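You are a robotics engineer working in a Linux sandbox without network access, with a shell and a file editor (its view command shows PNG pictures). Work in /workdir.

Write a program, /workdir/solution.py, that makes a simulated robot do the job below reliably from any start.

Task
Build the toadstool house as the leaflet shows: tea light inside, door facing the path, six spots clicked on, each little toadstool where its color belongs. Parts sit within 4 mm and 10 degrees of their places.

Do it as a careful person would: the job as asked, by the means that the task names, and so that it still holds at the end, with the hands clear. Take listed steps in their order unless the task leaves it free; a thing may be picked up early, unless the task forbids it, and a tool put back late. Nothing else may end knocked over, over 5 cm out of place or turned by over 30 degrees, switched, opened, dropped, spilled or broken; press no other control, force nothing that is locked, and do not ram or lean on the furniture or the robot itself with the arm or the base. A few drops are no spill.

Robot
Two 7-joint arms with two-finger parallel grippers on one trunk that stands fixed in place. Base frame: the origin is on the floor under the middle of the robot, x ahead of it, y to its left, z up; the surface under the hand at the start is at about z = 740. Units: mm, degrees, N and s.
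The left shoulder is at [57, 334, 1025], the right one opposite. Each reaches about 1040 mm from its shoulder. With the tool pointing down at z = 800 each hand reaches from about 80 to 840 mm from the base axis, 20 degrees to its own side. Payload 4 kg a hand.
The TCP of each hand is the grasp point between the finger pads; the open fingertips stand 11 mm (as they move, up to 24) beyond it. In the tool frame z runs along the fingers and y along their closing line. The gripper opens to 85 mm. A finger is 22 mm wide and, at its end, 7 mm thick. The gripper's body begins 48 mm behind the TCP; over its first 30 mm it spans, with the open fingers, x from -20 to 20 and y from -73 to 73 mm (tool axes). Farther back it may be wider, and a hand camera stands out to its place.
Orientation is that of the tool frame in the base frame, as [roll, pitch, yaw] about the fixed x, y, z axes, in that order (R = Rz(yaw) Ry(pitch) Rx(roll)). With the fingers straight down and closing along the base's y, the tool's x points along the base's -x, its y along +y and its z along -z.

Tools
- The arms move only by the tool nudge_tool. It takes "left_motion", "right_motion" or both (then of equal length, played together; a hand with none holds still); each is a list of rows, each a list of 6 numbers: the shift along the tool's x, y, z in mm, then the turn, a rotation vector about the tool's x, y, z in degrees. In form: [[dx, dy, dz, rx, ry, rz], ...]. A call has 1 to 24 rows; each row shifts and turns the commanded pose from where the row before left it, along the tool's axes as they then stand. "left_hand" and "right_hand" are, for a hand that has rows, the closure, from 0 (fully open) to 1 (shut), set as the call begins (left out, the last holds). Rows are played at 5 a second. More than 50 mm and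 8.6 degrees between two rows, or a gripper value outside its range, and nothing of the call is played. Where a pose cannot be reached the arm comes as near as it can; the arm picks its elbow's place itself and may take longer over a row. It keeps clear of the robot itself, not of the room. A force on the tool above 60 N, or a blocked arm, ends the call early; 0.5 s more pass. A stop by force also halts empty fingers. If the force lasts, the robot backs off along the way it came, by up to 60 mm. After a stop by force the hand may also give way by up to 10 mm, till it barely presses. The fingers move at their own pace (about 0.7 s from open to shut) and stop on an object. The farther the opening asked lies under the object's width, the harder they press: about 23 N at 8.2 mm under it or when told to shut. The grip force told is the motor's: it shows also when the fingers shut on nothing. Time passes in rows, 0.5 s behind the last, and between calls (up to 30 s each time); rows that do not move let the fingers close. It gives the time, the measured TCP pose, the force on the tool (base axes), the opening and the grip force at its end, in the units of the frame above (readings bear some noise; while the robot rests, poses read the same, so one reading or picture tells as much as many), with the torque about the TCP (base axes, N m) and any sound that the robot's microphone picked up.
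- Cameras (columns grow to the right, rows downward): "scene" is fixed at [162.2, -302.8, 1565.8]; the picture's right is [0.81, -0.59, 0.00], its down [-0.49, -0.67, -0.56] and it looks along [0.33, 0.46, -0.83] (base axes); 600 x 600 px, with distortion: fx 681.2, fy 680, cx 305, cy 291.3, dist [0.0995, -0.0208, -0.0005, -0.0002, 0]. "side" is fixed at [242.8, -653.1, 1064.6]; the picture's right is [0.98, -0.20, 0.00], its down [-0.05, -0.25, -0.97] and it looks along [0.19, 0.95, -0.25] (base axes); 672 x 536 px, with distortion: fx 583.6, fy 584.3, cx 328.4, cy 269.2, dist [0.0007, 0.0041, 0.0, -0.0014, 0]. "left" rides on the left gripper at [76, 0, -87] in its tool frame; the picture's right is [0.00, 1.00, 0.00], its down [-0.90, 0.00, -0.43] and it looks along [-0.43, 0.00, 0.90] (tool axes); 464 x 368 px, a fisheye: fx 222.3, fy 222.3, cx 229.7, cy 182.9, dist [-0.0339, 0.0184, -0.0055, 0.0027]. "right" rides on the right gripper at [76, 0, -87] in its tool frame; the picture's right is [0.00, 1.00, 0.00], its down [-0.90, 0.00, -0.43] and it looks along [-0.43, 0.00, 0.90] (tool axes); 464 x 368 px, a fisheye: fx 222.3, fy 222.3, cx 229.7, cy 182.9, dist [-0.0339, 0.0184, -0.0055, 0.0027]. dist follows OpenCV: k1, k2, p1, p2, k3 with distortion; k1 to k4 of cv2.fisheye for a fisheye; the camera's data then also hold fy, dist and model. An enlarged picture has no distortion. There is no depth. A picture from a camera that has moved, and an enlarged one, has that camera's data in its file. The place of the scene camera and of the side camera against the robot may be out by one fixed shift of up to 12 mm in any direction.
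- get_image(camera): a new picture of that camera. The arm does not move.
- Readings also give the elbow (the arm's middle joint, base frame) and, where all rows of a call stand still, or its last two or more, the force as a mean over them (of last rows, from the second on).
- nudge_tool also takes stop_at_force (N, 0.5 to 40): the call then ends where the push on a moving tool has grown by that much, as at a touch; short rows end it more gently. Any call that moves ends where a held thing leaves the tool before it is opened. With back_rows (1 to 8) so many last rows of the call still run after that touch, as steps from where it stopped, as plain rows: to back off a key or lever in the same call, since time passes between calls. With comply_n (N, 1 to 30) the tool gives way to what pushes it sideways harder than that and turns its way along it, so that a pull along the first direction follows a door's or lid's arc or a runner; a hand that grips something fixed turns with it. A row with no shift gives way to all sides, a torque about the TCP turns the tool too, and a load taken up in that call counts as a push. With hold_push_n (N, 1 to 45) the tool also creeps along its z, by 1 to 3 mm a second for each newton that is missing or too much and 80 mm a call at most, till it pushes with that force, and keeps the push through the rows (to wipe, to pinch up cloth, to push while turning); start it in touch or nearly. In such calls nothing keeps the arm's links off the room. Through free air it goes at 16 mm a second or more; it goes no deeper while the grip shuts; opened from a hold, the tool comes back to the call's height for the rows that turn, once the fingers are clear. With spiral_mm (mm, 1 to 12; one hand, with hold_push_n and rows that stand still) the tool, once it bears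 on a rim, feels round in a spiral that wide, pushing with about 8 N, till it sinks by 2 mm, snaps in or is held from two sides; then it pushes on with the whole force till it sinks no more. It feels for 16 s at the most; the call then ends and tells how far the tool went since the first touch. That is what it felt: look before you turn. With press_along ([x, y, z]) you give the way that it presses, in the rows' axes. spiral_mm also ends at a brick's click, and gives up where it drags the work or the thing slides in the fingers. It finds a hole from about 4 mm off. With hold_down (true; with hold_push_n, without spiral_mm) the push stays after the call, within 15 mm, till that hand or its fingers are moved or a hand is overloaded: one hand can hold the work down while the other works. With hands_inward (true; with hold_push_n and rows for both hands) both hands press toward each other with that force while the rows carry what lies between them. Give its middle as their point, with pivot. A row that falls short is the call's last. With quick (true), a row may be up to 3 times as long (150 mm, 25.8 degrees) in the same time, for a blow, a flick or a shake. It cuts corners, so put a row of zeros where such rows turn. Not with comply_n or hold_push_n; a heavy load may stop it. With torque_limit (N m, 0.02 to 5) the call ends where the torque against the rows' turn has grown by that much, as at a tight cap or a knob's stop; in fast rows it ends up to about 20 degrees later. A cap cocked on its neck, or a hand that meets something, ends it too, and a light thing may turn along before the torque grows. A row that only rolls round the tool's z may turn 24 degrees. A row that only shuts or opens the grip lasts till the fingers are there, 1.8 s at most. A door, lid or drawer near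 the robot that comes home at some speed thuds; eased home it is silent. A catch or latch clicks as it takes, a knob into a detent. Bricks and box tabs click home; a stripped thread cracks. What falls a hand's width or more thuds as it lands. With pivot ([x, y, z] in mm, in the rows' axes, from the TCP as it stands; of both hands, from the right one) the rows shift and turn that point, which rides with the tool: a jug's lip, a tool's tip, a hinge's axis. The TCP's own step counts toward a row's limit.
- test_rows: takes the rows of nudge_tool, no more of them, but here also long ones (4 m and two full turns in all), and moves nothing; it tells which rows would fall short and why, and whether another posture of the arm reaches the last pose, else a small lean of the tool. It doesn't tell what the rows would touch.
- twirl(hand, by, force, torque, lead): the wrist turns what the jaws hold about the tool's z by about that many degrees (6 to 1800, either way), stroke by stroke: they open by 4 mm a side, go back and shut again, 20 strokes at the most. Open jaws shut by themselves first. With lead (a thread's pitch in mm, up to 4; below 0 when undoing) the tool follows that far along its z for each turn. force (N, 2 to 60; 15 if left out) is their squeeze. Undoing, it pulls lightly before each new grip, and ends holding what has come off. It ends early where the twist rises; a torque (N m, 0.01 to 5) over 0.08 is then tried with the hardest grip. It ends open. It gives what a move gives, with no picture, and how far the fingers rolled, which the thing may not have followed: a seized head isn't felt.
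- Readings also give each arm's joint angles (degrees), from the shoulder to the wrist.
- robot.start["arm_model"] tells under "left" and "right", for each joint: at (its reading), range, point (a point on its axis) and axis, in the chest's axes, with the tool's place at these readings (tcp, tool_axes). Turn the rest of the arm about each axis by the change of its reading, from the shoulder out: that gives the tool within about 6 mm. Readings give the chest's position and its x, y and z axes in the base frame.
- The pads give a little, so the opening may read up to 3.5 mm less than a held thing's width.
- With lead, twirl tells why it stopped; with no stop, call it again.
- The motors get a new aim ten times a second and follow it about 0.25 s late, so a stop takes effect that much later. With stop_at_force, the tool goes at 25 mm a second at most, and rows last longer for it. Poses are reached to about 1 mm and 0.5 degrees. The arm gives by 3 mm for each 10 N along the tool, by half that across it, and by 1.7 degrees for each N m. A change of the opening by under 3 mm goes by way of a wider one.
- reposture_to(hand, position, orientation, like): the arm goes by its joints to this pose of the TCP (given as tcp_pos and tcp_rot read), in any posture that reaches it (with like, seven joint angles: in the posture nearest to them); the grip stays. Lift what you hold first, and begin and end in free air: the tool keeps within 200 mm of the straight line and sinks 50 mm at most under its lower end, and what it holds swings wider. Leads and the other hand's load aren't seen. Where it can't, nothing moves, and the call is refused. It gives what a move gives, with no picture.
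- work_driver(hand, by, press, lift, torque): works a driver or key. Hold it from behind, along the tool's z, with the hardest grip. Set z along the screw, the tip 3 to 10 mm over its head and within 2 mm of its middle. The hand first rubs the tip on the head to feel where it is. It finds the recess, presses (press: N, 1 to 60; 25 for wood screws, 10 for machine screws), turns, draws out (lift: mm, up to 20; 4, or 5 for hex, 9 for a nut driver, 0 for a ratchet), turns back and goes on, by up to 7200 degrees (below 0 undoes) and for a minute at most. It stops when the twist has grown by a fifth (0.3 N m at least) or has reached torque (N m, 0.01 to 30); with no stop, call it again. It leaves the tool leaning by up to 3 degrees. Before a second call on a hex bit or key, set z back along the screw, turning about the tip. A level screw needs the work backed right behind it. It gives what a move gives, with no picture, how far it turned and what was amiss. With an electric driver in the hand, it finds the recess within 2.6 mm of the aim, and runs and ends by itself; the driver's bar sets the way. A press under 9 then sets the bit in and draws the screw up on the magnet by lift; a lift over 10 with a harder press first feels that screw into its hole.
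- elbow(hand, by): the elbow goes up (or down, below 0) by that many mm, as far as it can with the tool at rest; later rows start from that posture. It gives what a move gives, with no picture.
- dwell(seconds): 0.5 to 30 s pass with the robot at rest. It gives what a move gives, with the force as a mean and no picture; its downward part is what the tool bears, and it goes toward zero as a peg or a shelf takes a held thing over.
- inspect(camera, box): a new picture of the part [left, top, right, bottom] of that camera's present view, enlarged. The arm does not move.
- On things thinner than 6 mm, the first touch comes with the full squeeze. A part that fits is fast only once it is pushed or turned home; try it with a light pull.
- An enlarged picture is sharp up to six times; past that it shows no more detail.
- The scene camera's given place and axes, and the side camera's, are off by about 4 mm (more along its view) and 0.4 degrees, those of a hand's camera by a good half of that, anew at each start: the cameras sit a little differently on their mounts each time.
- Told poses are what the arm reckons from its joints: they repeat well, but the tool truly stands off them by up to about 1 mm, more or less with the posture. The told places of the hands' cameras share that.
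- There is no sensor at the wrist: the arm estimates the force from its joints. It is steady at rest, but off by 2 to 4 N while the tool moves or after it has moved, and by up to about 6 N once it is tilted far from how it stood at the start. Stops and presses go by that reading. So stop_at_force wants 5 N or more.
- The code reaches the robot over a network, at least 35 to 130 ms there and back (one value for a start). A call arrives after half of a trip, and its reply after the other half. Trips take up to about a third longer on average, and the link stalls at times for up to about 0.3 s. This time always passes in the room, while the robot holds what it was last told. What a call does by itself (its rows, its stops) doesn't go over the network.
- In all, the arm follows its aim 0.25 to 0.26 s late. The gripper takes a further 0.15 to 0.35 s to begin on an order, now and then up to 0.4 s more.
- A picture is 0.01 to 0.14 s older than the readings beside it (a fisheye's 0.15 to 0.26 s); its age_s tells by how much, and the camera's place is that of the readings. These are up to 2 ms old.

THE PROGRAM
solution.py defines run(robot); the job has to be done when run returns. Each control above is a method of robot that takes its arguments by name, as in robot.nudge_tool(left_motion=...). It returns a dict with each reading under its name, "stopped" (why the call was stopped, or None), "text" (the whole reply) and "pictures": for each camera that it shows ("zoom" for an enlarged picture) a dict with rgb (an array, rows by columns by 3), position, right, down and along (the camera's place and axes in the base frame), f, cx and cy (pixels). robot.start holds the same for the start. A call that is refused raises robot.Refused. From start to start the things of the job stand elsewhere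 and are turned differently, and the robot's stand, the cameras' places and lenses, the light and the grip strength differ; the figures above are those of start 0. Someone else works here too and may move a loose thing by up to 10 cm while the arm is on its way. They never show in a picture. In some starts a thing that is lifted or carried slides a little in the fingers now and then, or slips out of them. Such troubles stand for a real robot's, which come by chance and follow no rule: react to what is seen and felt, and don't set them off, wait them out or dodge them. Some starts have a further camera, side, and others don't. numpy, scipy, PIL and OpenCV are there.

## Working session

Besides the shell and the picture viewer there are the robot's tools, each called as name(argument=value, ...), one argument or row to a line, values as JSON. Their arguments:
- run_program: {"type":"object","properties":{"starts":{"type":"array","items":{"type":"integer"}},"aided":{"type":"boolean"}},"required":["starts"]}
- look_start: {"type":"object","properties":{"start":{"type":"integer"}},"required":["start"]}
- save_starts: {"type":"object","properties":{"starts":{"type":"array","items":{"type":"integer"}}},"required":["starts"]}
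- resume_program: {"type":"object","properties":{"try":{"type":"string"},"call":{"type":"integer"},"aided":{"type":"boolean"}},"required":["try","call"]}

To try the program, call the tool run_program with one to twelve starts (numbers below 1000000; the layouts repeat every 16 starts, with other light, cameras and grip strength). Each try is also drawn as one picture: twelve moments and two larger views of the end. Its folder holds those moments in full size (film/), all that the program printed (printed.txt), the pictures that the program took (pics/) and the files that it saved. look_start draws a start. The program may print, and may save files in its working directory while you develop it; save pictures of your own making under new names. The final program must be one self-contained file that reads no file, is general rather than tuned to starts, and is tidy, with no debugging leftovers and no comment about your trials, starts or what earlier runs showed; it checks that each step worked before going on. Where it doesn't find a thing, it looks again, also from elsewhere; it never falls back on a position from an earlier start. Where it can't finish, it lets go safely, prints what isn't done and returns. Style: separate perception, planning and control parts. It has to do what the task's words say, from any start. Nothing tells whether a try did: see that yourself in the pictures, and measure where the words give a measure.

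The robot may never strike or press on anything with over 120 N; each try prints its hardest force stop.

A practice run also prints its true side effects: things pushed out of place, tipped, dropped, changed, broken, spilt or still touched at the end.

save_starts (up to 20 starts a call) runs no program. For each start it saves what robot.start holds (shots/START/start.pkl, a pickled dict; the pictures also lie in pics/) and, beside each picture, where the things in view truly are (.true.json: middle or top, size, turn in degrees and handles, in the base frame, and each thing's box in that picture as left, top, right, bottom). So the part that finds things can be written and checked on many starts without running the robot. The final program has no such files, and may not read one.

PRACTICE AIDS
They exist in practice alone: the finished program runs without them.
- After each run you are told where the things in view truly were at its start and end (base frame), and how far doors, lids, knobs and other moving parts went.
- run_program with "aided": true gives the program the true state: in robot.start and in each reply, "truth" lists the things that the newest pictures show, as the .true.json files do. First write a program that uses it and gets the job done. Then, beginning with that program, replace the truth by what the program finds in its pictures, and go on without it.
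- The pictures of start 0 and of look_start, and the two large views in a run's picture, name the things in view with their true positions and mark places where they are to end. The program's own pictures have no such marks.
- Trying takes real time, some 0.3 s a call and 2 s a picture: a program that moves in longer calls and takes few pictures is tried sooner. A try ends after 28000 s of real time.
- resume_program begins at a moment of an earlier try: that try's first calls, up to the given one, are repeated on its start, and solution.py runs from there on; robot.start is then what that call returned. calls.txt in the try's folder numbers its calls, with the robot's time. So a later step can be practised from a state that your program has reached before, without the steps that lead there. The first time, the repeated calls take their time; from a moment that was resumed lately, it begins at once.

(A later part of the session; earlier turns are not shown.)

```bash
cd /workdir; cat src/b_kit.py
```

```text
# =============================================================================
# The kit and the hand as solid models
# =============================================================================
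# A part's frame has its origin under its middle and z up, as it stands in the house.
# Fronts (the path, the door, the window panes) face -y.

LAWN = 12.5                     # height of the base's top
RACK_TOP = 10.0
HOUSE_AT = (0.0, 30.0)
TOADSTOOL_AT = {"orange": (-92.0, 30.0), "yellow": (92.0, 42.0), "purple": (88.0, -14.0)}
FENCE_AT = [(-50.0, -70.0), (50.0, -70.0)]
STUD_AT = [(37 * np.cos(a), 37 * np.sin(a)) for a in np.radians(np.arange(6) * 60)]
HEX = 1 / np.cos(np.pi / 6)     # corner radius of a hexagon per distance of its sides


def socket(colour, at, outer, inner, low, high):
    return lathe(colour, [(outer, low), (outer, high - 0.8), (outer - 0.8, high), (inner + 1.4, high),
                          (inner, high - 1.4), (inner, low), (0, low)], at, 24)


def base_solids():
    """The garden with its kerb for the house, its path and its sockets."""
    def outline(inset):
        corner = np.array([(120 - inset, 60 - 0.2 * inset), (114.3 - 0.85 * inset, 73.9 - 0.55 * inset),
                           (93.9 - 0.55 * inset, 94.3 - 0.85 * inset), (80 - 0.2 * inset, 100 - inset)])
        half = np.vstack([corner, corner[::-1] * [-1, 1]])
        return np.vstack([half, -half])

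    kerb = [(26.8, LAWN), (26.8, 18), (25.3, 19.5), (21.2, 19.5), (19.7, 18), (19.7, LAWN)]
    solids = [prism("brown", outline(0), 0, 10), prism("grass", outline(2), 10, LAWN),
              lathe("stone", [(r * HEX, z) for r, z in kerb], HOUSE_AT, 6)]
    solids += [lathe("stone", [(9.3, LAWN + 0.8), (0, LAWN + 0.8)], at, 12)
               for at in ((0.5, -18), (-3, -40), (3, -63), (-1, -85))]
    solids += [socket("grass", at, 10.6, 6.0, LAWN, 22.5) for at in TOADSTOOL_AT.values()]
    solids += [socket("grass", (x + dx, y), 9.2, 4.5, LAWN, 22.5) for x, y in FENCE_AT for dx in (-22, 22)]
    return solids


def rack_solids():
    solids = [block("wood", (-84.4, 84.4), (-99.4, 99.4), (0, RACK_TOP))]
    solids += [socket("wood", (x, 9.7), 9.5, 4.8, RACK_TOP, 20.2) for x in (-66, -22, 22, 66)]
    solids += [socket("wood", (x, 72.4), 10.8, 6, RACK_TOP, 20.2) for x in (-60, 0, 60)]
    solids += [socket("wood", (62.6, -70), 11.7, 6.8, RACK_TOP, 20.2)]
    return solids + [block("wood", (-82.6, 43.4), (y - 2.1, y + 2.1), (RACK_TOP, 16)) for y in (-70.3, -51.2)]


def tea_light_solids():
    return [lathe("white", [(0, 0), (19, 0), (19, 14.5), (17.5, 16), (0, 16)]),
            lathe("beige", [(3, 16), (4.3, 22), (0, 36)], sides=16, smooth=True)]


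def wall_solids():
    """A hexagonal tube with slots, open at the top, for the door and the two windows."""
    outer, inner, slot = 32.5, 27.5, 9.0
    far, near = outer * HEX / 2, inner * HEX / 2
    solids = []
    for side, sill in ((0, 8.8), (60, 27.8), (-60, 27.8), (120, None), (180, None), (-120, None)):
        if sill is None:
            pieces = [prism("beige", [(-far, -outer), (far, -outer), (near, -inner), (-near, -inner)], 0, 62, 1)]
        else:
            pieces = [prism("beige", [(-far, -outer), (-slot, -outer), (-slot, -inner), (-near, -inner)], 0, 62, 1),
                      prism("beige", [(slot, -outer), (far, -outer), (near, -inner), (slot, -inner)], 0, 62, 1),
                      block("beige", (-slot, slot), (-outer, -inner), (0, sill))]
        solids += [piece.moved(flat_pose(0, 0, 0, side)) for piece in pieces]
    return solids


def panel_solids(colour, height):
    solids = [block(colour, (-12.4, 12.4), (-6, -2.6), (0, height - 9.2)),
              block("beige", (-8.45, 8.45), (-2.6, 3.5), (0.4, height)),
              block("beige", (-11.4, 11.4), (3.5, 6), (0, height - 9.2))]
    if colour == "blue":
        solids += [block("pane", (x, x + 7.7), (-6.15, -6), (z, z + 7.7)) for x in (-8.7, 1) for z in (2.9, 12.6)]
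    return solids


def roof_solids():
    dome = [(0, 6), (57, 6), (61, 10), (55.8, 20.6), (31.8, 34.5), (13, 38), (0, 38)]
    solids = [lathe("beige", [(0, 0), (26.7 * HEX, 0), (26.7 * HEX, 6)], sides=6),
              lathe("red", dome, sides=40, smooth=True),
              lathe("red", [(13, 38), (13, 56), (7.8, 56), (6.6, 54.8), (6.6, 41), (0, 41)])]
    for at in STUD_AT:
        solids += [lathe("red", [(8.8, 25), (8.8, 36.6), (0, 36.6)], at, 20),
                   lathe("red", [(2.9, 36.6), (2.9, 42), (1.9, 43), (0, 43)], at, 12)]
    return solids


def spot_solids():
    return [lathe("white", [(0, 6), (3.2, 6), (3.2, 1.2), (4.4, 0), (9.62, 0), (9.62, 7.4), (6.2, 10.7), (0, 12)])]


def chimney_solids():
    return [lathe("slate", [(0, 0), (5.95, 0), (5.95, 15)]),
            lathe("slate", [(0, 15), (9.5, 15), (9.5, 36)]),
            lathe("slate", [(0, 36), (12, 36), (12, 40.5), (10.5, 42), (0, 42)])]


def toadstool_solids(colour, radius, height):
    cap = [(0, height - 13.4), (0.8 * radius, height - 13.4), (radius, height - 9.8),
           (0.69 * radius, height - 2.8), (0, height)]
    return [lathe("beige", [(0, 0), (5.5, 0), (5.5, height - 13.4)], sides=20), lathe(colour, cap, smooth=True)]


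def fence_solids():
    solids = [lathe("beige", [(0, 0), (4, 0), (4, 42.5), (2.5, 44), (0, 44)], (x, 0), 16) for x in (-22, 22)]
    solids += [block("beige", (x - 2.6, x + 2.6), (-3.1, 3.1), (13.5, 40.4)) for x in (-10.4, 0, 10.4)]
    return solids + [block("beige", (-19, 19), (-2, 2), (z - 2, z + 2)) for z in (19.6, 31.6)]


@dataclass
class Grip:
    """Where the pads take a part, in the part's frame."""
    centre: tuple
    across: np.ndarray          # the closing line
    width: float
    depth: float                # how far the fingertips best reach past the centre
    tilts: tuple = (-180, 180)  # turn of the hand about the closing line, 0 from above
    cost: float = 0.0


@dataclass(eq=False)
class Kind:
    """A sort of thing: how it looks, how it may lie and how it is taken."""
    name: str
    shape: Shape
    marks: tuple = ()           # colours that give it away, the most telling first
    symmetry: int = 1           # how often it repeats about z; ROUND for a turned part
    rests: tuple = ((0, 0, 0),)  # turns in which it lies still, from upright to upside down
    grips: tuple = ()
    entry: float = 0.0          # how far it slides into its place
    count: int = 1
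    sure: float = 0.7           # the quality from which one close look tells that it stands upright

    @property
    def squat(self):
        width, _, height = np.ptp(self.shape.corners, axis=0)
        return self.symmetry == ROUND and height < width


ROUND = 24
FLAT_RESTS = ((0, 0, 0), (90, 0, 0), (-90, 0, 0), (0, 90, 0), (0, -90, 0))


def lying(*leans):
    return tuple((lean, 0, 0) for lean in (0, *leans))


def panel_kind(name, colour, height, entry, count):
    top = height - 9.2
    grips = (Grip((0, 0, top - 6), Y, 12, 14),
             Grip((0, -4.3, top - 6), X, 24.8, 5, (-10, 100), 8),
             Grip((0, 4.7, top - 6), X, 22.8, 3.5, (-100, -25), 8))
    return Kind(name, Shape(panel_solids(colour, height)), (colour, "beige"), 1, FLAT_RESTS, grips, entry,
                count=count)


def toadstool_kind(colour, radius, height):
    return Kind(colour + " toadstool", Shape(toadstool_solids(colour, radius, height)), (colour,), ROUND,
                lying(74, 122, 165), (Grip((0, 0, height - 9.8), X, 2 * radius, 20),), 10)


BASE = Kind("garden base", Shape(base_solids()), ("grass",))
STONEWORK = Shape(solid for solid in BASE.shape.solids if solid.colour == "stone")
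RACK = Kind("rack", Shape(rack_solids()), ("wood",))
TEA_LIGHT = Kind("tea light", Shape(tea_light_solids()), ("white",), ROUND, lying(90, 134),
                 (Grip((0, 0, 12), X, 38, 3.2),), 7)
WALL = Kind("wall", Shape(wall_solids()), ("beige",), 1, ((0, 0, 0),),
            (*[Grip(tuple(turn(Z * a) @ [0, 30, 54]), turn(Z * a) @ Y, 5, 20, (-20, 20)) for a in (0, 60, -60)],
             *[Grip((0, 0, 48), turn(Z * a) @ X, 75, 12, (-60, 60), 70) for a in (0, 60, -60)]), 7)
DOOR = panel_kind("door", "brown", 52, 52.6, 1)
WINDOW = panel_kind("window", "blue", 33, 33.4, 2)
ROOF = Kind("roof", Shape(roof_solids()), ("red",), 6, ((0, 0, 0),), (Grip((0, 0, 50), Y, 26, 10, (-20, 20)),), 6)
SPOT = Kind("spot", Shape(spot_solids()), ("white",), ROUND, lying(90, 168), (Grip((0, 0, 4.5), X, 19, 3),), 6.4,
            count=6, sure=0.9)
CHIMNEY = Kind("chimney", Shape(chimney_solids()), ("slate",), ROUND, lying(83, 180),
               (Grip((0, 0, 38.3), X, 24, 18), Grip((0, 0, 23), X, 19, 6, (90, 180), 10),
                Grip((0, 0, 23), X, 19, 6, (-180, -90), 10)), 15)
TOADSTOOLS = {colour: toadstool_kind(colour, radius, height)
              for colour, radius, height in (("purple", 12.7, 36), ("yellow", 13.7, 40), ("orange", 15.6, 46))}
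FENCE = Kind("fence", Shape(fence_solids()), ("beige",), 2, ((0, 0, 0), (90, 0, 0)),
             (Grip((0, 0, 33), Y, 6.3, 16, (-20, 20)), Grip((0, 0, 34), X, 52, 14, cost=15)), 10, count=2)
PARTS = (ROOF, WALL, TEA_LIGHT, FENCE, DOOR, *TOADSTOOLS.values(), WINDOW, CHIMNEY, SPOT)


@dataclass(eq=False)
class Step:
    """One part of the leaflet: its kind, what it goes onto and its pose on that."""
    kind: Kind
    onto: Kind
    seat: np.ndarray
    clicks: bool = False


def leaflet_steps():
    """The leaflet's steps in their order."""
    def slot(side, sill):
        return flat_pose(0, 0, 0, side) @ flat_pose(0, -30.45, sill)

    return [Step(TEA_LIGHT, BASE, flat_pose(*HOUSE_AT, LAWN)),
            Step(WALL, BASE, flat_pose(*HOUSE_AT, LAWN)),
            Step(WINDOW, WALL, slot(60, 28.6)), Step(WINDOW, WALL, slot(-60, 28.6)), Step(DOOR, WALL, slot(0, 9.4)),
            Step(ROOF, WALL, flat_pose(0, 0, 56)),
            *[Step(SPOT, ROOF, flat_pose(*at, 36.6), clicks=True) for at in STUD_AT],
            Step(CHIMNEY, ROOF, flat_pose(0, 0, 41)),
            *[Step(kind, BASE, flat_pose(*TOADSTOOL_AT[colour], LAWN)) for colour, kind in TOADSTOOLS.items()],
            *[Step(FENCE, BASE, flat_pose(*at, LAWN)) for at in FENCE_AT]]


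FULL_OPENING = 85.0
CAMERA_AT = (76.0, 0.0, -87.0)


def fingertip(opening):
    """How far the fingertips stand beyond the TCP; they swing on an arc."""
    return np.sqrt(57.5 ** 2 - (opening / 2 - 5.7) ** 2) - 33


def hand_boxes(opening, widest):
    """The hand as boxes (x, y and z ranges) while the fingers move between two openings."""
    tip, near, far = fingertip(opening), opening / 2, widest / 2
    finger = [((-11, 11), (near, far + 7), (tip - 37.5, tip)),
              ((-8.5, 8.5), (near + 7, far + 14), (tip - 37.5, tip - 6)),
              ((-15, 15), (near + 1, far + 33), (tip - 55, tip - 37.5))]
    span = min(75, far + 49)
    return (finger + [(x, (-y[1], -y[0]), z) for x, y, z in finger]
            + [((-21, 21), (-span, span), (tip - 70, tip - 55)), ((-22, 22), (-75, 75), (-100, tip - 70)),
               ((-40, 40), (-42, 42), (-140, -76)), ((-48, 48), (-48, 48), (-340, -140)),
               ((62, 104), (-18, 18), (-125, -84)), ((-60, -36), (-18, 18), (-130, -86)),
               ((38, 88), (-48, 48), (-178, -148))])


@functools.lru_cache(64)
def hand_shape(opening):
    return Shape(block("black", *box) for box in hand_boxes(opening, opening)[:8])
```

```bash
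cd /workdir; cat src/d_search.py
```

```text
# =============================================================================
# Perception: finding the things and keeping track of them
# =============================================================================

FIELD = np.array([[200, -460], [940, 680]])     # the corners of what is searched and mapped
MAP_STEP = 2.0
LEVELS = (4, 12, 20, 28, 36, 44, 52)            # the heights at which clutter is looked for
FOUND, CERTAIN = 0.58, 0.7                      # qualities from which a sighting counts, and needs no closer look


@dataclass(eq=False)
class Thing:
    """Something of the kit that has been seen, and its pose."""
    kind: Kind
    frame: np.ndarray
    rest: int = 0               # how it lies, as an index into kind.rests
    quality: float = 1.0
    built: bool = False         # it is the base or has its place on it
    examined: bool = False      # it has been seen from close by and from all sides

    @property
    def body(self):
        return self.kind.shape, self.frame

    @property
    def middle(self):
        return apply(self.frame, self.kind.shape.middle)


def standing_pose(shape, rotation, xy, floor, yaw):
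    """The pose of a model that touches the floor when so turned, with its middle over xy."""
    tilted = pose(rotation)
    middle = apply(tilted, shape.middle)
    return flat_pose(*xy, floor, yaw) @ shifted(tilted, [-middle[0], -middle[1], -shape.lowest(tilted)])


def resting_pose(kind, rest, xy, floor, yaw):
    return standing_pose(kind.shape, turn(kind.rests[rest]), xy, floor, yaw)


def grounded(kind, frame, floor):
    return shifted(frame, Z * (floor - kind.shape.lowest(frame)))


def rest_of(kind, frame):
    """Which of its ways to lie is nearest to this pose."""
    up = frame[2, :3]
    if kind.symmetry == ROUND:
        up = np.array([0, np.hypot(*up[:2]), up[2]])
    elif kind.symmetry == 2:
        up = np.abs(up)
    return int(np.argmin([angle_between(turn(rest)[2], up) for rest in kind.rests]))


def distinct_yaws(kind, rest):
    lean, step = kind.rests[rest], 15 if kind.shape.radius < 100 else 5
    if not any(lean):
        return np.arange(0, 360 / kind.symmetry, step)
    return np.arange(0, 360, 72 if lean[0] > 150 else step)


def field_grid(step, height):
    xs, ys = np.arange(*FIELD[:, 0], step), np.arange(*FIELD[:, 1], step)
    return np.stack(np.broadcast_arrays(xs[:, None], ys[None, :], float(height)), -1)


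def mosaic(view, layer, grid):
    """A layer of the picture read out at the grid's points; 0 where the picture ends."""
    return cv2.remap(layer.astype(np.float32), view.project(grid).astype(np.float32), None, cv2.INTER_NEAREST)


def views_of(views, point, margin=0.0):
    """The four views at most that have a point nearest to their middle."""
    views = [view for view in views if view.inside(view.project(point), -margin)]
    return sorted(views, key=lambda view: np.abs(view.project(point) - view.size / 2).max())[:4]


def colour_match(view, shape, frame, shifts, others):
    """For each shift the model's area that has its colour less what hasn't; and its area in view.

    Upright faces take on the colour of the ground, so they count for less.
    """
    points, areas, colours = shape.patches
    points, areas = apply(frame, points), areas @ frame[:3, :3].T
    areas = np.sum(areas * unit(view.eye - points), 1) * (0.25 + 0.75 * unit(areas)[:, 2].clip(0))
    seen = (areas > 0) & view.inside(view.project(points))
    seen[seen] = ~hidden(view.eye, points[seen], [*view.screens, (shape, frame), *others], 0.05)
    pixels = np.clip(np.round(view.project(points[seen] + shifts[:, None])), 0, view.size - 1).astype(int)
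    evidence = view.evidence[np.searchsorted(COLOURS, colours[seen]), pixels[..., 1], pixels[..., 0]]
    return evidence @ areas[seen], areas[seen].sum()


def quality_of(views, shape, fit, others):
    """From 0 to 1: the colours match, the edges are there and, in some view, nothing else adjoins."""
    matched = area = alone = 0
    body = [(shape, fit.frame)]
    for view in views:
        match, seen = colour_match(view, shape, fit.frame, np.zeros((1, 3)), others)
        matched, area = matched + match[0], area + seen
        ring = view.outline_mask(body, 5) & ~view.outline_mask(body, 2) & ~view.outline_mask(view.screens, 1)
        whole = view.inside(view.project(apply(fit.frame, shape.corners))).mean()
        if ring.any() and (whole > 0.9 or shape.radius > 60):
            known = view.outline_mask([other for other in others if other[0].radius < 100], 1.5)
            alone = max(alone, np.mean((view.shows(GROUNDS) | known)[ring]))
    colour = (1 + matched / max(area, 1)) / 2
    return colour * np.sqrt(fit.support) * np.interp(alone, (0.5, 0.95), (0.55, 1)) * min(fit.samples / 30, 1)


def ranked(views, sightings, others):
    """Sightings of one kind from best to worst; of rivals for one place, that which explains more edges leads."""
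    def merit(thing):
        elsewhere = np.linalg.norm(thing.middle - best.middle) > 0.5 * best.kind.shape.radius
        if elsewhere or thing.quality < best.quality - 0.2:
            return 0, thing.quality
        length = sum(len(edge_samples(view, *thing.body, others, 3000)[0]) for view in views)
        return 1, thing.quality * length ** 0.25 * (1.03 if lean_of(thing.frame) < 1 else 1)

    best = max(sightings, key=lambda thing: thing.quality, default=None)
    return sorted(sightings, key=merit, reverse=True)


SIGHT_LINES = directions(150)


@functools.lru_cache(None)
def areas_in_sight(shape):
    """For each sight line and each patch of a model, the area that shows of it."""
    points, areas, _ = shape.patches
    return np.array([(areas @ line).clip(0) * ~hidden(shape.middle + 400 * line, points, [(shape, pose())], 0.05)
                     for line in SIGHT_LINES])


def fresh_evidence(view, colour, others):
    """A picture's evidence for a colour, less what known things of a like colour account for."""
    def alike(solid):
        if solid.colour in GROUNDS:
            return False
        return np.hypot(*np.subtract(TINTS[solid.colour][0], TINTS[colour][0])[:2]) < 0.3

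    solids = [solid.moved(frame) for shape, frame in others for solid in shape.solids if alike(solid)]
    known = view.outline_mask([(Shape(solids), pose())], 0.7) if solids else False
    layer = view.evidence[COLOURS.index(colour)].astype(np.float32)
    return np.where(known, np.minimum(layer, 0), layer) * ~view.outline_mask(view.screens, 1)


def open_to_view(view, height, others):
    """The pixels in which no known thing screens what lies at that height."""
    pixels = np.stack(np.meshgrid(*[(np.arange(40) + 0.5) * side / 40 for side in view.size]), -1).reshape(-1, 2)
    rays = np.c_[(pixels - view.centre) / view.f, np.ones(len(pixels))] @ view.camera[:3, :3].T
    free = ~hidden(view.eye, view.eye + rays * (height - view.eye[2]) / np.minimum(rays[:, 2:], -0.1), others)
    return cv2.resize(free.reshape(40, 40).astype(np.float32), tuple(map(int, view.size)))


def poses_by_colour(views, kind, middle, others, count):
    """The poses about a place, of any lean, in which a part best covers the pixels of its colours."""
    shape, rng = kind.shape, np.random.default_rng(0)
    points, _, colours = (column[::3] for column in shape.patches)
    palette, which = np.unique(colours, return_inverse=True)
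    layers = [np.pad(np.array([fresh_evidence(view, colour, others) for colour in palette])
                     * open_to_view(view, middle[2] + 0.3 * shape.radius, others), ((0, 0), (1, 1), (1, 1)))
              for view in views]

    def scores(rotations, places):
        placed = (points - shape.middle) @ np.swapaxes(rotations, 1, 2) + places[:, None]
        total = 0
        for view, layer in zip(views, layers):
            areas = areas_in_sight(shape)[np.argmax(unit(view.eye - middle) @ rotations @ SIGHT_LINES.T, 1), ::3]
            pixels = np.clip(view.project(placed) + 1.5, 0, view.size + 1).astype(int)
            total = total + np.sum(areas * layer[which, pixels[..., 1], pixels[..., 0]], 1)
        return total

    def improve(rotations, places, tries, mm, degrees):
        merits = scores(rotations, places)
        for _ in range(tries):
            turned = Rotation.from_rotvec(rng.normal(0, degrees, places.shape), degrees=True).as_matrix() @ rotations
            moved = places + rng.normal(0, mm, places.shape)
            new = scores(turned, moved)
            better = new > merits
            rotations[better], places[better], merits[better] = turned[better], moved[better], new[better]
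        order = np.argsort(-merits)
        return rotations[order], places[order]

    spins = np.arange(0, 360 / kind.symmetry, 30)
    rotations = np.array([turn_onto(Z, up) @ turn(Z * spin) for up in directions(max(60, 400 // len(spins)))
                          for spin in spins])
    rotations, places = improve(rotations, np.tile(middle, (len(rotations), 1)), 20, 0.14 * shape.radius, 4)
    rotations, places = improve(rotations[:200], places[:200], 50, 0.05 * shape.radius, 6)
    rotations, places = improve(rotations[:120], places[:120], 50, 0.02 * shape.radius, 2.5)
    frames = []
    for rotation, place in zip(rotations, places):
        frame = pose(rotation, place - rotation @ shape.middle)
        if len(frames) < count and all(turn_apart(kind, frame, other) > 18 for other in frames):
            frames.append(frame)
    return frames


def reorientations(thing):
    """Other poses about the same middle that colours hardly tell from a part's present one."""
    if thing.kind.symmetry == ROUND:
        rotations = [turn_onto(Z, up) for up in directions(50)]
    else:
        rotations = [turn(180 * axis) for axis in (X, Y, Z)] + [turn(Z * spin) for spin in (60, -60, 120, -120)]
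    middle = thing.kind.shape.middle
    return [thing.frame @ pose(rotation, middle - rotation @ middle) for rotation in rotations]


def spin_between(kind, a, b):
    """The least turn about a part's own axis that makes it look as in the other pose."""
    return 0 if kind.symmetry == ROUND else wrap(yaw_of(inverse(a) @ b), 360 / kind.symmetry)


def turn_apart(kind, a, b):
    """By how many degrees two poses of a part differ, as far as that makes a difference."""
    return np.hypot(angle_between(a[:3, 2], b[:3, 2]), spin_between(kind, a, b))


def sits_at(kind, frame, seat):
    shift = apply(frame, kind.shape.middle) - apply(seat, kind.shape.middle)
    return np.linalg.norm(shift) < 3.2 and turn_apart(kind, frame, seat) < (20 if kind is SPOT else 7)


class World:
    """What is known of the table and the things on it."""

    def __init__(self, table_height):
        self.table = table_height
        self.edge = -np.inf     # the x of the table's near edge
        self.things = []
        self.lost_at = {}       # for kinds of parts: where one last slipped out of the fingers
        self.clutter = np.zeros(field_grid(MAP_STEP, 0).shape[:2])      # heights of what is not of the kit

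    def of(self, kind):
        return [thing for thing in self.things if thing.kind is kind]

    def loose(self, kind):
        return [thing for thing in self.of(kind) if not thing.built]

    def neighbours(self, thing):
        """The loose parts that may be in the way of a hand at this one, the nearest first."""
        def apart(other):
            return np.linalg.norm(other.middle[:2] - thing.middle[:2]) - other.kind.shape.radius

        parts = [other for kind in PARTS for other in self.loose(kind) if other is not thing]
        return [other for other in sorted(parts, key=apart) if apart(other) < 70]

    def bodies(self, near=None, reach=130, without=None):
        return [thing.body for thing in self.things if thing is not without and (
            near is None or np.linalg.norm(thing.middle[:2] - near[:2]) < reach + thing.kind.shape.radius)]

    def move(self, thing, frame):
        """Corrects the pose of a built thing: what is on it goes along, and what is under it shifts too."""
        built = [other for other in self.things if other.built]
        shift, change = frame[:3, 3] - thing.frame[:3, 3], frame @ inverse(thing.frame)
        for k, other in enumerate(built):
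            other.frame = change @ other.frame if k >= built.index(thing) else shifted(other.frame, shift)

    def floor(self, xy):
        """The height of what a loose part would lie on at these places."""
        heights = np.full(np.shape(xy)[:-1], float(self.table))
        for kind, top in ((RACK, RACK_TOP), (BASE, LAWN)):
            for thing in self.of(kind):
                local = (xy - thing.frame[:2, 3]) @ thing.frame[:2, :2]
                heights[np.all(np.abs(local) < kind.shape.corners.max(0)[:2], axis=-1)] = thing.frame[2, 3] + top
        return heights

    def identify(self, views, kind, xy, reach, without=None):
        """The likeliest pose of such a thing with its middle within reach of xy."""
        centre = np.array([*xy, self.table + kind.shape.middle[2]])
        views = views_of(views, centre, 0.3 * kind.shape.radius)
        if not views:
            return Thing(kind, pose(at=centre), quality=0)
        others = self.bodies(centre, 80, without)
        steps = np.linspace(-reach, reach, 13)
        shifts = np.array([(dx, dy, 0) for dx in steps for dy in steps])
        floors = self.floor(xy + shifts[:, :2]) if kind in PARTS else np.full(len(shifts), self.table)
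        guesses = []
        for floor, rest in itertools.product(set(floors), range(len(kind.rests))):
            allowed = shifts[floors == floor]
            frames = [resting_pose(kind, rest, xy, floor, yaw) for yaw in distinct_yaws(kind, rest)]
            scores = np.array([sum(colour_match(view, kind.shape, frame, allowed, others)[0] for view in views)
                               for frame in frames])
            best = scores.max(1)
            peaks = np.flatnonzero((best >= np.roll(best, 1)) & (best >= np.roll(best, -1)) | (len(best) < 6))
            guesses += [(best[k], Thing(kind, shifted(frames[k], allowed[scores[k].argmax()]), rest))
                        for k in peaks[np.argsort(-best[peaks])][:5 if len(best) < 6 else max(3, 6 // len(kind.rests))]]
        least = max(0.55 * max(score for score, _ in guesses), 0.02 * kind.shape.radius ** 2)
        sightings = [self.refined(views, thing, (0.6 + reach / 12, min(6, 300 / kind.shape.radius)), others)
                     for score, thing in guesses if score > least]
        sightings = [self.refined(views, thing, (1, 4), others) for thing in ranked(views, sightings, others)[:3]]
        return ranked(views, sightings, others)[0] if sightings else Thing(kind, pose(at=centre), quality=0)

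    @staticmethod
    def refined(views, thing, doubt, others):
        """A resting thing fitted to the edges, given the doubt of its place and its yaw."""
        fit = fit_edges(views, thing.kind.shape, thing.frame, (doubt[0], doubt[0], 0.3, 0.05, 0.05, doubt[1]),
                        pose(at=thing.middle), others)
        return Thing(thing.kind, fit.frame, thing.rest, quality_of(views, thing.kind.shape, fit, others))

    def recognise(self, views, kind, xy, reach, without=None):
        """The likeliest pose of such a part within reach of xy, however it lies and on whatever."""
        others, radius = self.bodies(xy, reach + 70, without), kind.shape.radius
        steps, heights = np.arange(-reach, reach + 1, 3.0), np.arange(3, 135, 3.0)
        grid = np.stack(np.meshgrid(xy[0] + steps, xy[1] + steps, self.table + heights, indexing="ij"), -1)
        votes = sum(mosaic(view, np.max([fresh_evidence(view, colour, others) for colour in kind.marks], 0) > 0,
                           grid.reshape(len(steps), -1, 3)) for view in views).reshape(grid.shape[:3])
        response = ndimage.gaussian_filter(votes ** 2, 0.13 * radius, mode="constant") * (1 - heights / 400)
        peaks = response == ndimage.maximum_filter(response, int(radius / 2))
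        peaks &= response > 0.25 * response.max() + 0.1
        flat, free = [Thing(kind, flat_pose(*xy), quality=0)], []
        for middle in grid[peaks][np.argsort(-response[peaks])[:3]]:
            flat.append(self.identify(views, kind, middle[:2], 4 + 0.3 * radius, without))
            free += [self.freely_refined(views, kind, frame, (1.5, 5), others)
                     for frame in poses_by_colour(views, kind, middle, others, 6)]
        best = max(flat + free, key=lambda thing: thing.quality)
        if best.quality > 0.35:
            flat.append(self.identify(views, kind, best.middle[:2], 4, without))
            free += [self.freely_refined(views, kind, frame, (1.5, 8), others) for frame in reorientations(best)]
        for doubt, count in (((1.5, 5), 5), ((0.7, 2), 3)):
            free = [self.freely_refined(views, kind, thing.frame, doubt, others)
                    for thing in ranked(views, free, others)[:count]]
        best = ranked(views, flat + free, others)[0]
        return next((thing for thing in flat if thing.quality > best.quality - 0.03 and thing.rest == best.rest), best)

    def freely_refined(self, views, kind, frame, doubt, others):
        """A part fitted to the edges in any pose; one in which nothing bears it counts for less."""
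        fit = fit_edges(views, kind.shape, frame, np.repeat(doubt, 3), pose(at=apply(frame, kind.shape.middle)), others)
        quality = quality_of(views, kind.shape, fit, others) * (1 if self.bears(kind.shape, fit.frame, others) else 0.8)
        return Thing(kind, fit.frame, rest_of(kind, fit.frame), quality)

    def bears(self, shape, frame, others):
        """Whether a model in this pose touches the table or one of the other bodies."""
        skin = apply(frame, shape.skin[::len(shape.skin) // 1000 + 1])
        gaps = (other.skin_tree.query(apply(inverse(at), skin), distance_upper_bound=2)[0].min()
                for other, at in others)
        return shape.lowest(frame) < self.table + 1.3 or any(gap < 2 for gap in gaps)

    def over_floor(self, view, points):
        """Which points the camera sees against the floor, past the table's edge."""
        way = (view.eye[2] - self.table) / (view.eye[2] - points[..., 2])
        return view.eye[0] + way * (points[..., 0] - view.eye[0]) < self.edge

    def carve(self, views):
        """Lowers the clutter where a picture shows bare table, a known thing or the floor through it."""
        in_sight = [~view.outline_mask(view.screens) for view in views]
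        clear = [seen & (ndimage.binary_opening(view.shows(["table"])) | view.outline_mask(self.bodies(), 3.5))
                 for view, seen in zip(views, in_sight)]
        heights = np.zeros(self.clutter.shape)
        for level in LEVELS:
            carved, grid = self.clutter < level, field_grid(MAP_STEP, self.table + level)
            for view, seen, bare in zip(views, in_sight, clear):
                carved |= (mosaic(view, bare, grid) > 0) | (mosaic(view, seen, grid) > 0) & self.over_floor(view, grid)
            heights[ndimage.binary_opening(~carved, np.ones((2, 2)))] = level + 6
        self.clutter = np.where(heights > LEVELS[-1], self.clutter, np.minimum(heights, self.clutter))

    def map_clutter(self, views):
        """Maps anew how high it may be wherever the pictures show neither bare table nor a known thing."""
        ground = field_grid(MAP_STEP, self.table)
        xs = ground[:, 0, 0]
        in_sight = [~view.outline_mask(view.screens) for view in views]
        bare = sum(mosaic(view, seen & ndimage.binary_opening(view.shows(GROUNDS[:1])), ground)
                   for view, seen in zip(views, in_sight)) > 0
        self.edge = xs[np.argmax(bare.mean(1) > 0.25)] + 4
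        self.clutter = np.full(bare.shape, LEVELS[-1] + 6.0)
        self.carve(views)
        heights, behind = self.clutter, np.zeros(bare.shape[1])
        for row, tall, x in zip(heights, ndimage.binary_closing(heights > LEVELS[-1], np.ones((7, 7))), xs):
            behind = (behind + MAP_STEP) * tall * (x > 680)         # the leaflet rises away from the robot
            row[tall] = 58 + np.minimum(1.8 * behind[tall], 280)
        unseen = sum(mosaic(view, seen, ground) for view, seen in zip(views, in_sight)) == 0
        heights[unseen] = np.maximum(heights[unseen], 220)
        heights[xs < self.edge] = -1

    def seeds(self, views, kind, count):
        """Places where the pictures show the kind's colours and nothing else accounts for them."""
        size = min(np.ptp(kind.shape.corners, axis=0)[:2].max(), 160) / MAP_STEP
        grid = field_grid(MAP_STEP, 0.7 * kind.shape.corners[:, 2].max())
        grid[..., 2] += self.floor(grid[..., :2])
        parts = [(STONEWORK, thing.frame) if thing.kind is BASE else thing.body
                 for thing in self.things if thing.kind is not RACK]
        votes = seen = 0
        for view in views:
            in_sight = ~view.outline_mask(view.screens)
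            fresh = in_sight & ~view.outline_mask(parts, 1.5)
            for marks in {kind.marks, kind.marks[:1]}:
                marked = (mosaic(view, view.shows(marks) & fresh, grid) > 0) & ~self.over_floor(view, grid)
                votes = votes + (ndimage.binary_fill_holes(marked) if kind in (WALL, WINDOW) else marked)
            seen = seen + mosaic(view, in_sight, grid)
        votes = votes / np.maximum(seen, 1)
        response = ndimage.gaussian_filter(votes, 0.3 * size) - ndimage.gaussian_filter(votes, 0.6 * size)
        peaks = (response == ndimage.maximum_filter(response, int(size))) & (response > 0.02)
        if kind in PARTS:
            bulky = max(62, kind.shape.radius + 25) / MAP_STEP
            core = ndimage.distance_transform_edt(self.clutter != 0) > bulky
            peaks &= (self.clutter >= 0) & (ndimage.distance_transform_edt(~core) > bulky + 1)
        return grid[peaks][np.argsort(-response[peaks])[:count], :2]

    def search(self, views, kind, least):
        """Adds the missing things of this kind that the pictures show well enough.

        Returns the other places that may hold one, the likeliest first.
        """
        if not self.missing(kind):
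            return []
        seeds = self.seeds(views, kind, 2 * self.missing(kind) + (10 if kind in PARTS else 2))
        reach = 6 + 0.2 * kind.shape.radius
        sightings = [self.identify(views, kind, xy, reach) for xy in seeds]
        if kind not in PARTS:
            sightings = [self.identify(views, kind, thing.middle[:2], reach) for thing in sightings]
        for thing in sorted(sightings, key=lambda thing: -thing.quality):
            if thing.quality > least and self.missing(kind) and self.is_new(thing):
                self.things.append(thing)
        merits = [max(thing.quality, 0.3) - 0.04 * rank for rank, thing in enumerate(sightings)]
        return [sightings[k].middle[:2] for k in np.argsort(merits)[::-1] if self.is_new(sightings[k])]

    def missing(self, kind):
        return kind.count - len(self.of(kind))

    def is_new(self, thing):
        return all(np.linalg.norm(thing.middle - other.middle) > 12 for other in self.things if other.kind in PARTS)


def visible_gap(view, shape, a, b):
    """By how many mm two poses of a model differ in the picture."""
    first, second = (view.project(apply(frame, shape.corners)) for frame in (a, b))
    return np.linalg.norm(first - second, axis=1).max() / view.scale(a[:3, 3])


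SLIDES = qmc.Halton(6, scramble=False).random(241)[1:] * 2 - 1


def fit_held(view, kind, frame, pivot):
    """The pose of a part between the pads, where it may have slid or turned about the pivot."""
    def grip(start):
        return pose(view.hand[:3, :3], apply(start, pivot))

    def fitted(start, spread):
        return fit_edges([view], kind.shape, start, spread, grip(start))

    def searched(slides):
        starts = [grip(frame) @ small_motion(slide) @ inverse(grip(frame)) @ frame for slide in slides]
        fits = [fitted(start, (2.5, 0.5, 2.5, min(roll, 15) / 3, 5, min(spin, 9) / 3)) for start in starts]
        for spread in ((1.5, 0.4, 2, min(roll, 15) / 5, 3, min(spin, 9) / 5), (0.8, 0.2, 1, 1, 2, min(spin, 1))):
            fits = [fitted(fit.frame, spread) for fit in sorted(fits, key=lambda fit: -fit.support)[:4]]
        return max(fits, key=lambda fit: fit.support)

    roll, spin = (36, 1) if kind.symmetry == ROUND else (10, 30) if kind is ROOF else (10, 8)
    give = min(2, 0.003 * kind.shape.radius ** 2)
    best = steady = fitted(frame, (0.8, 0.2, 0.4, give / 2, give, 1.5 if kind is ROOF else 0.5))
    slight = np.vstack([np.zeros(6), SLIDES[:24] * (2, 0, 6, roll, 4, spin / 3) + (0, 0, 4, 0, 0, 0)])
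    for enough, slides in ((0.8, slight), (0.68, SLIDES * (13, 0, 13, roll, 32, spin))):
        if best.support < enough:
            slid = searched(slides)
            differs = visible_gap(view, kind.shape, slid.frame, steady.frame) > 1.5
            best = slid if differs and slid.support > max(best.support, steady.support + 0.08) else best
    return best
```

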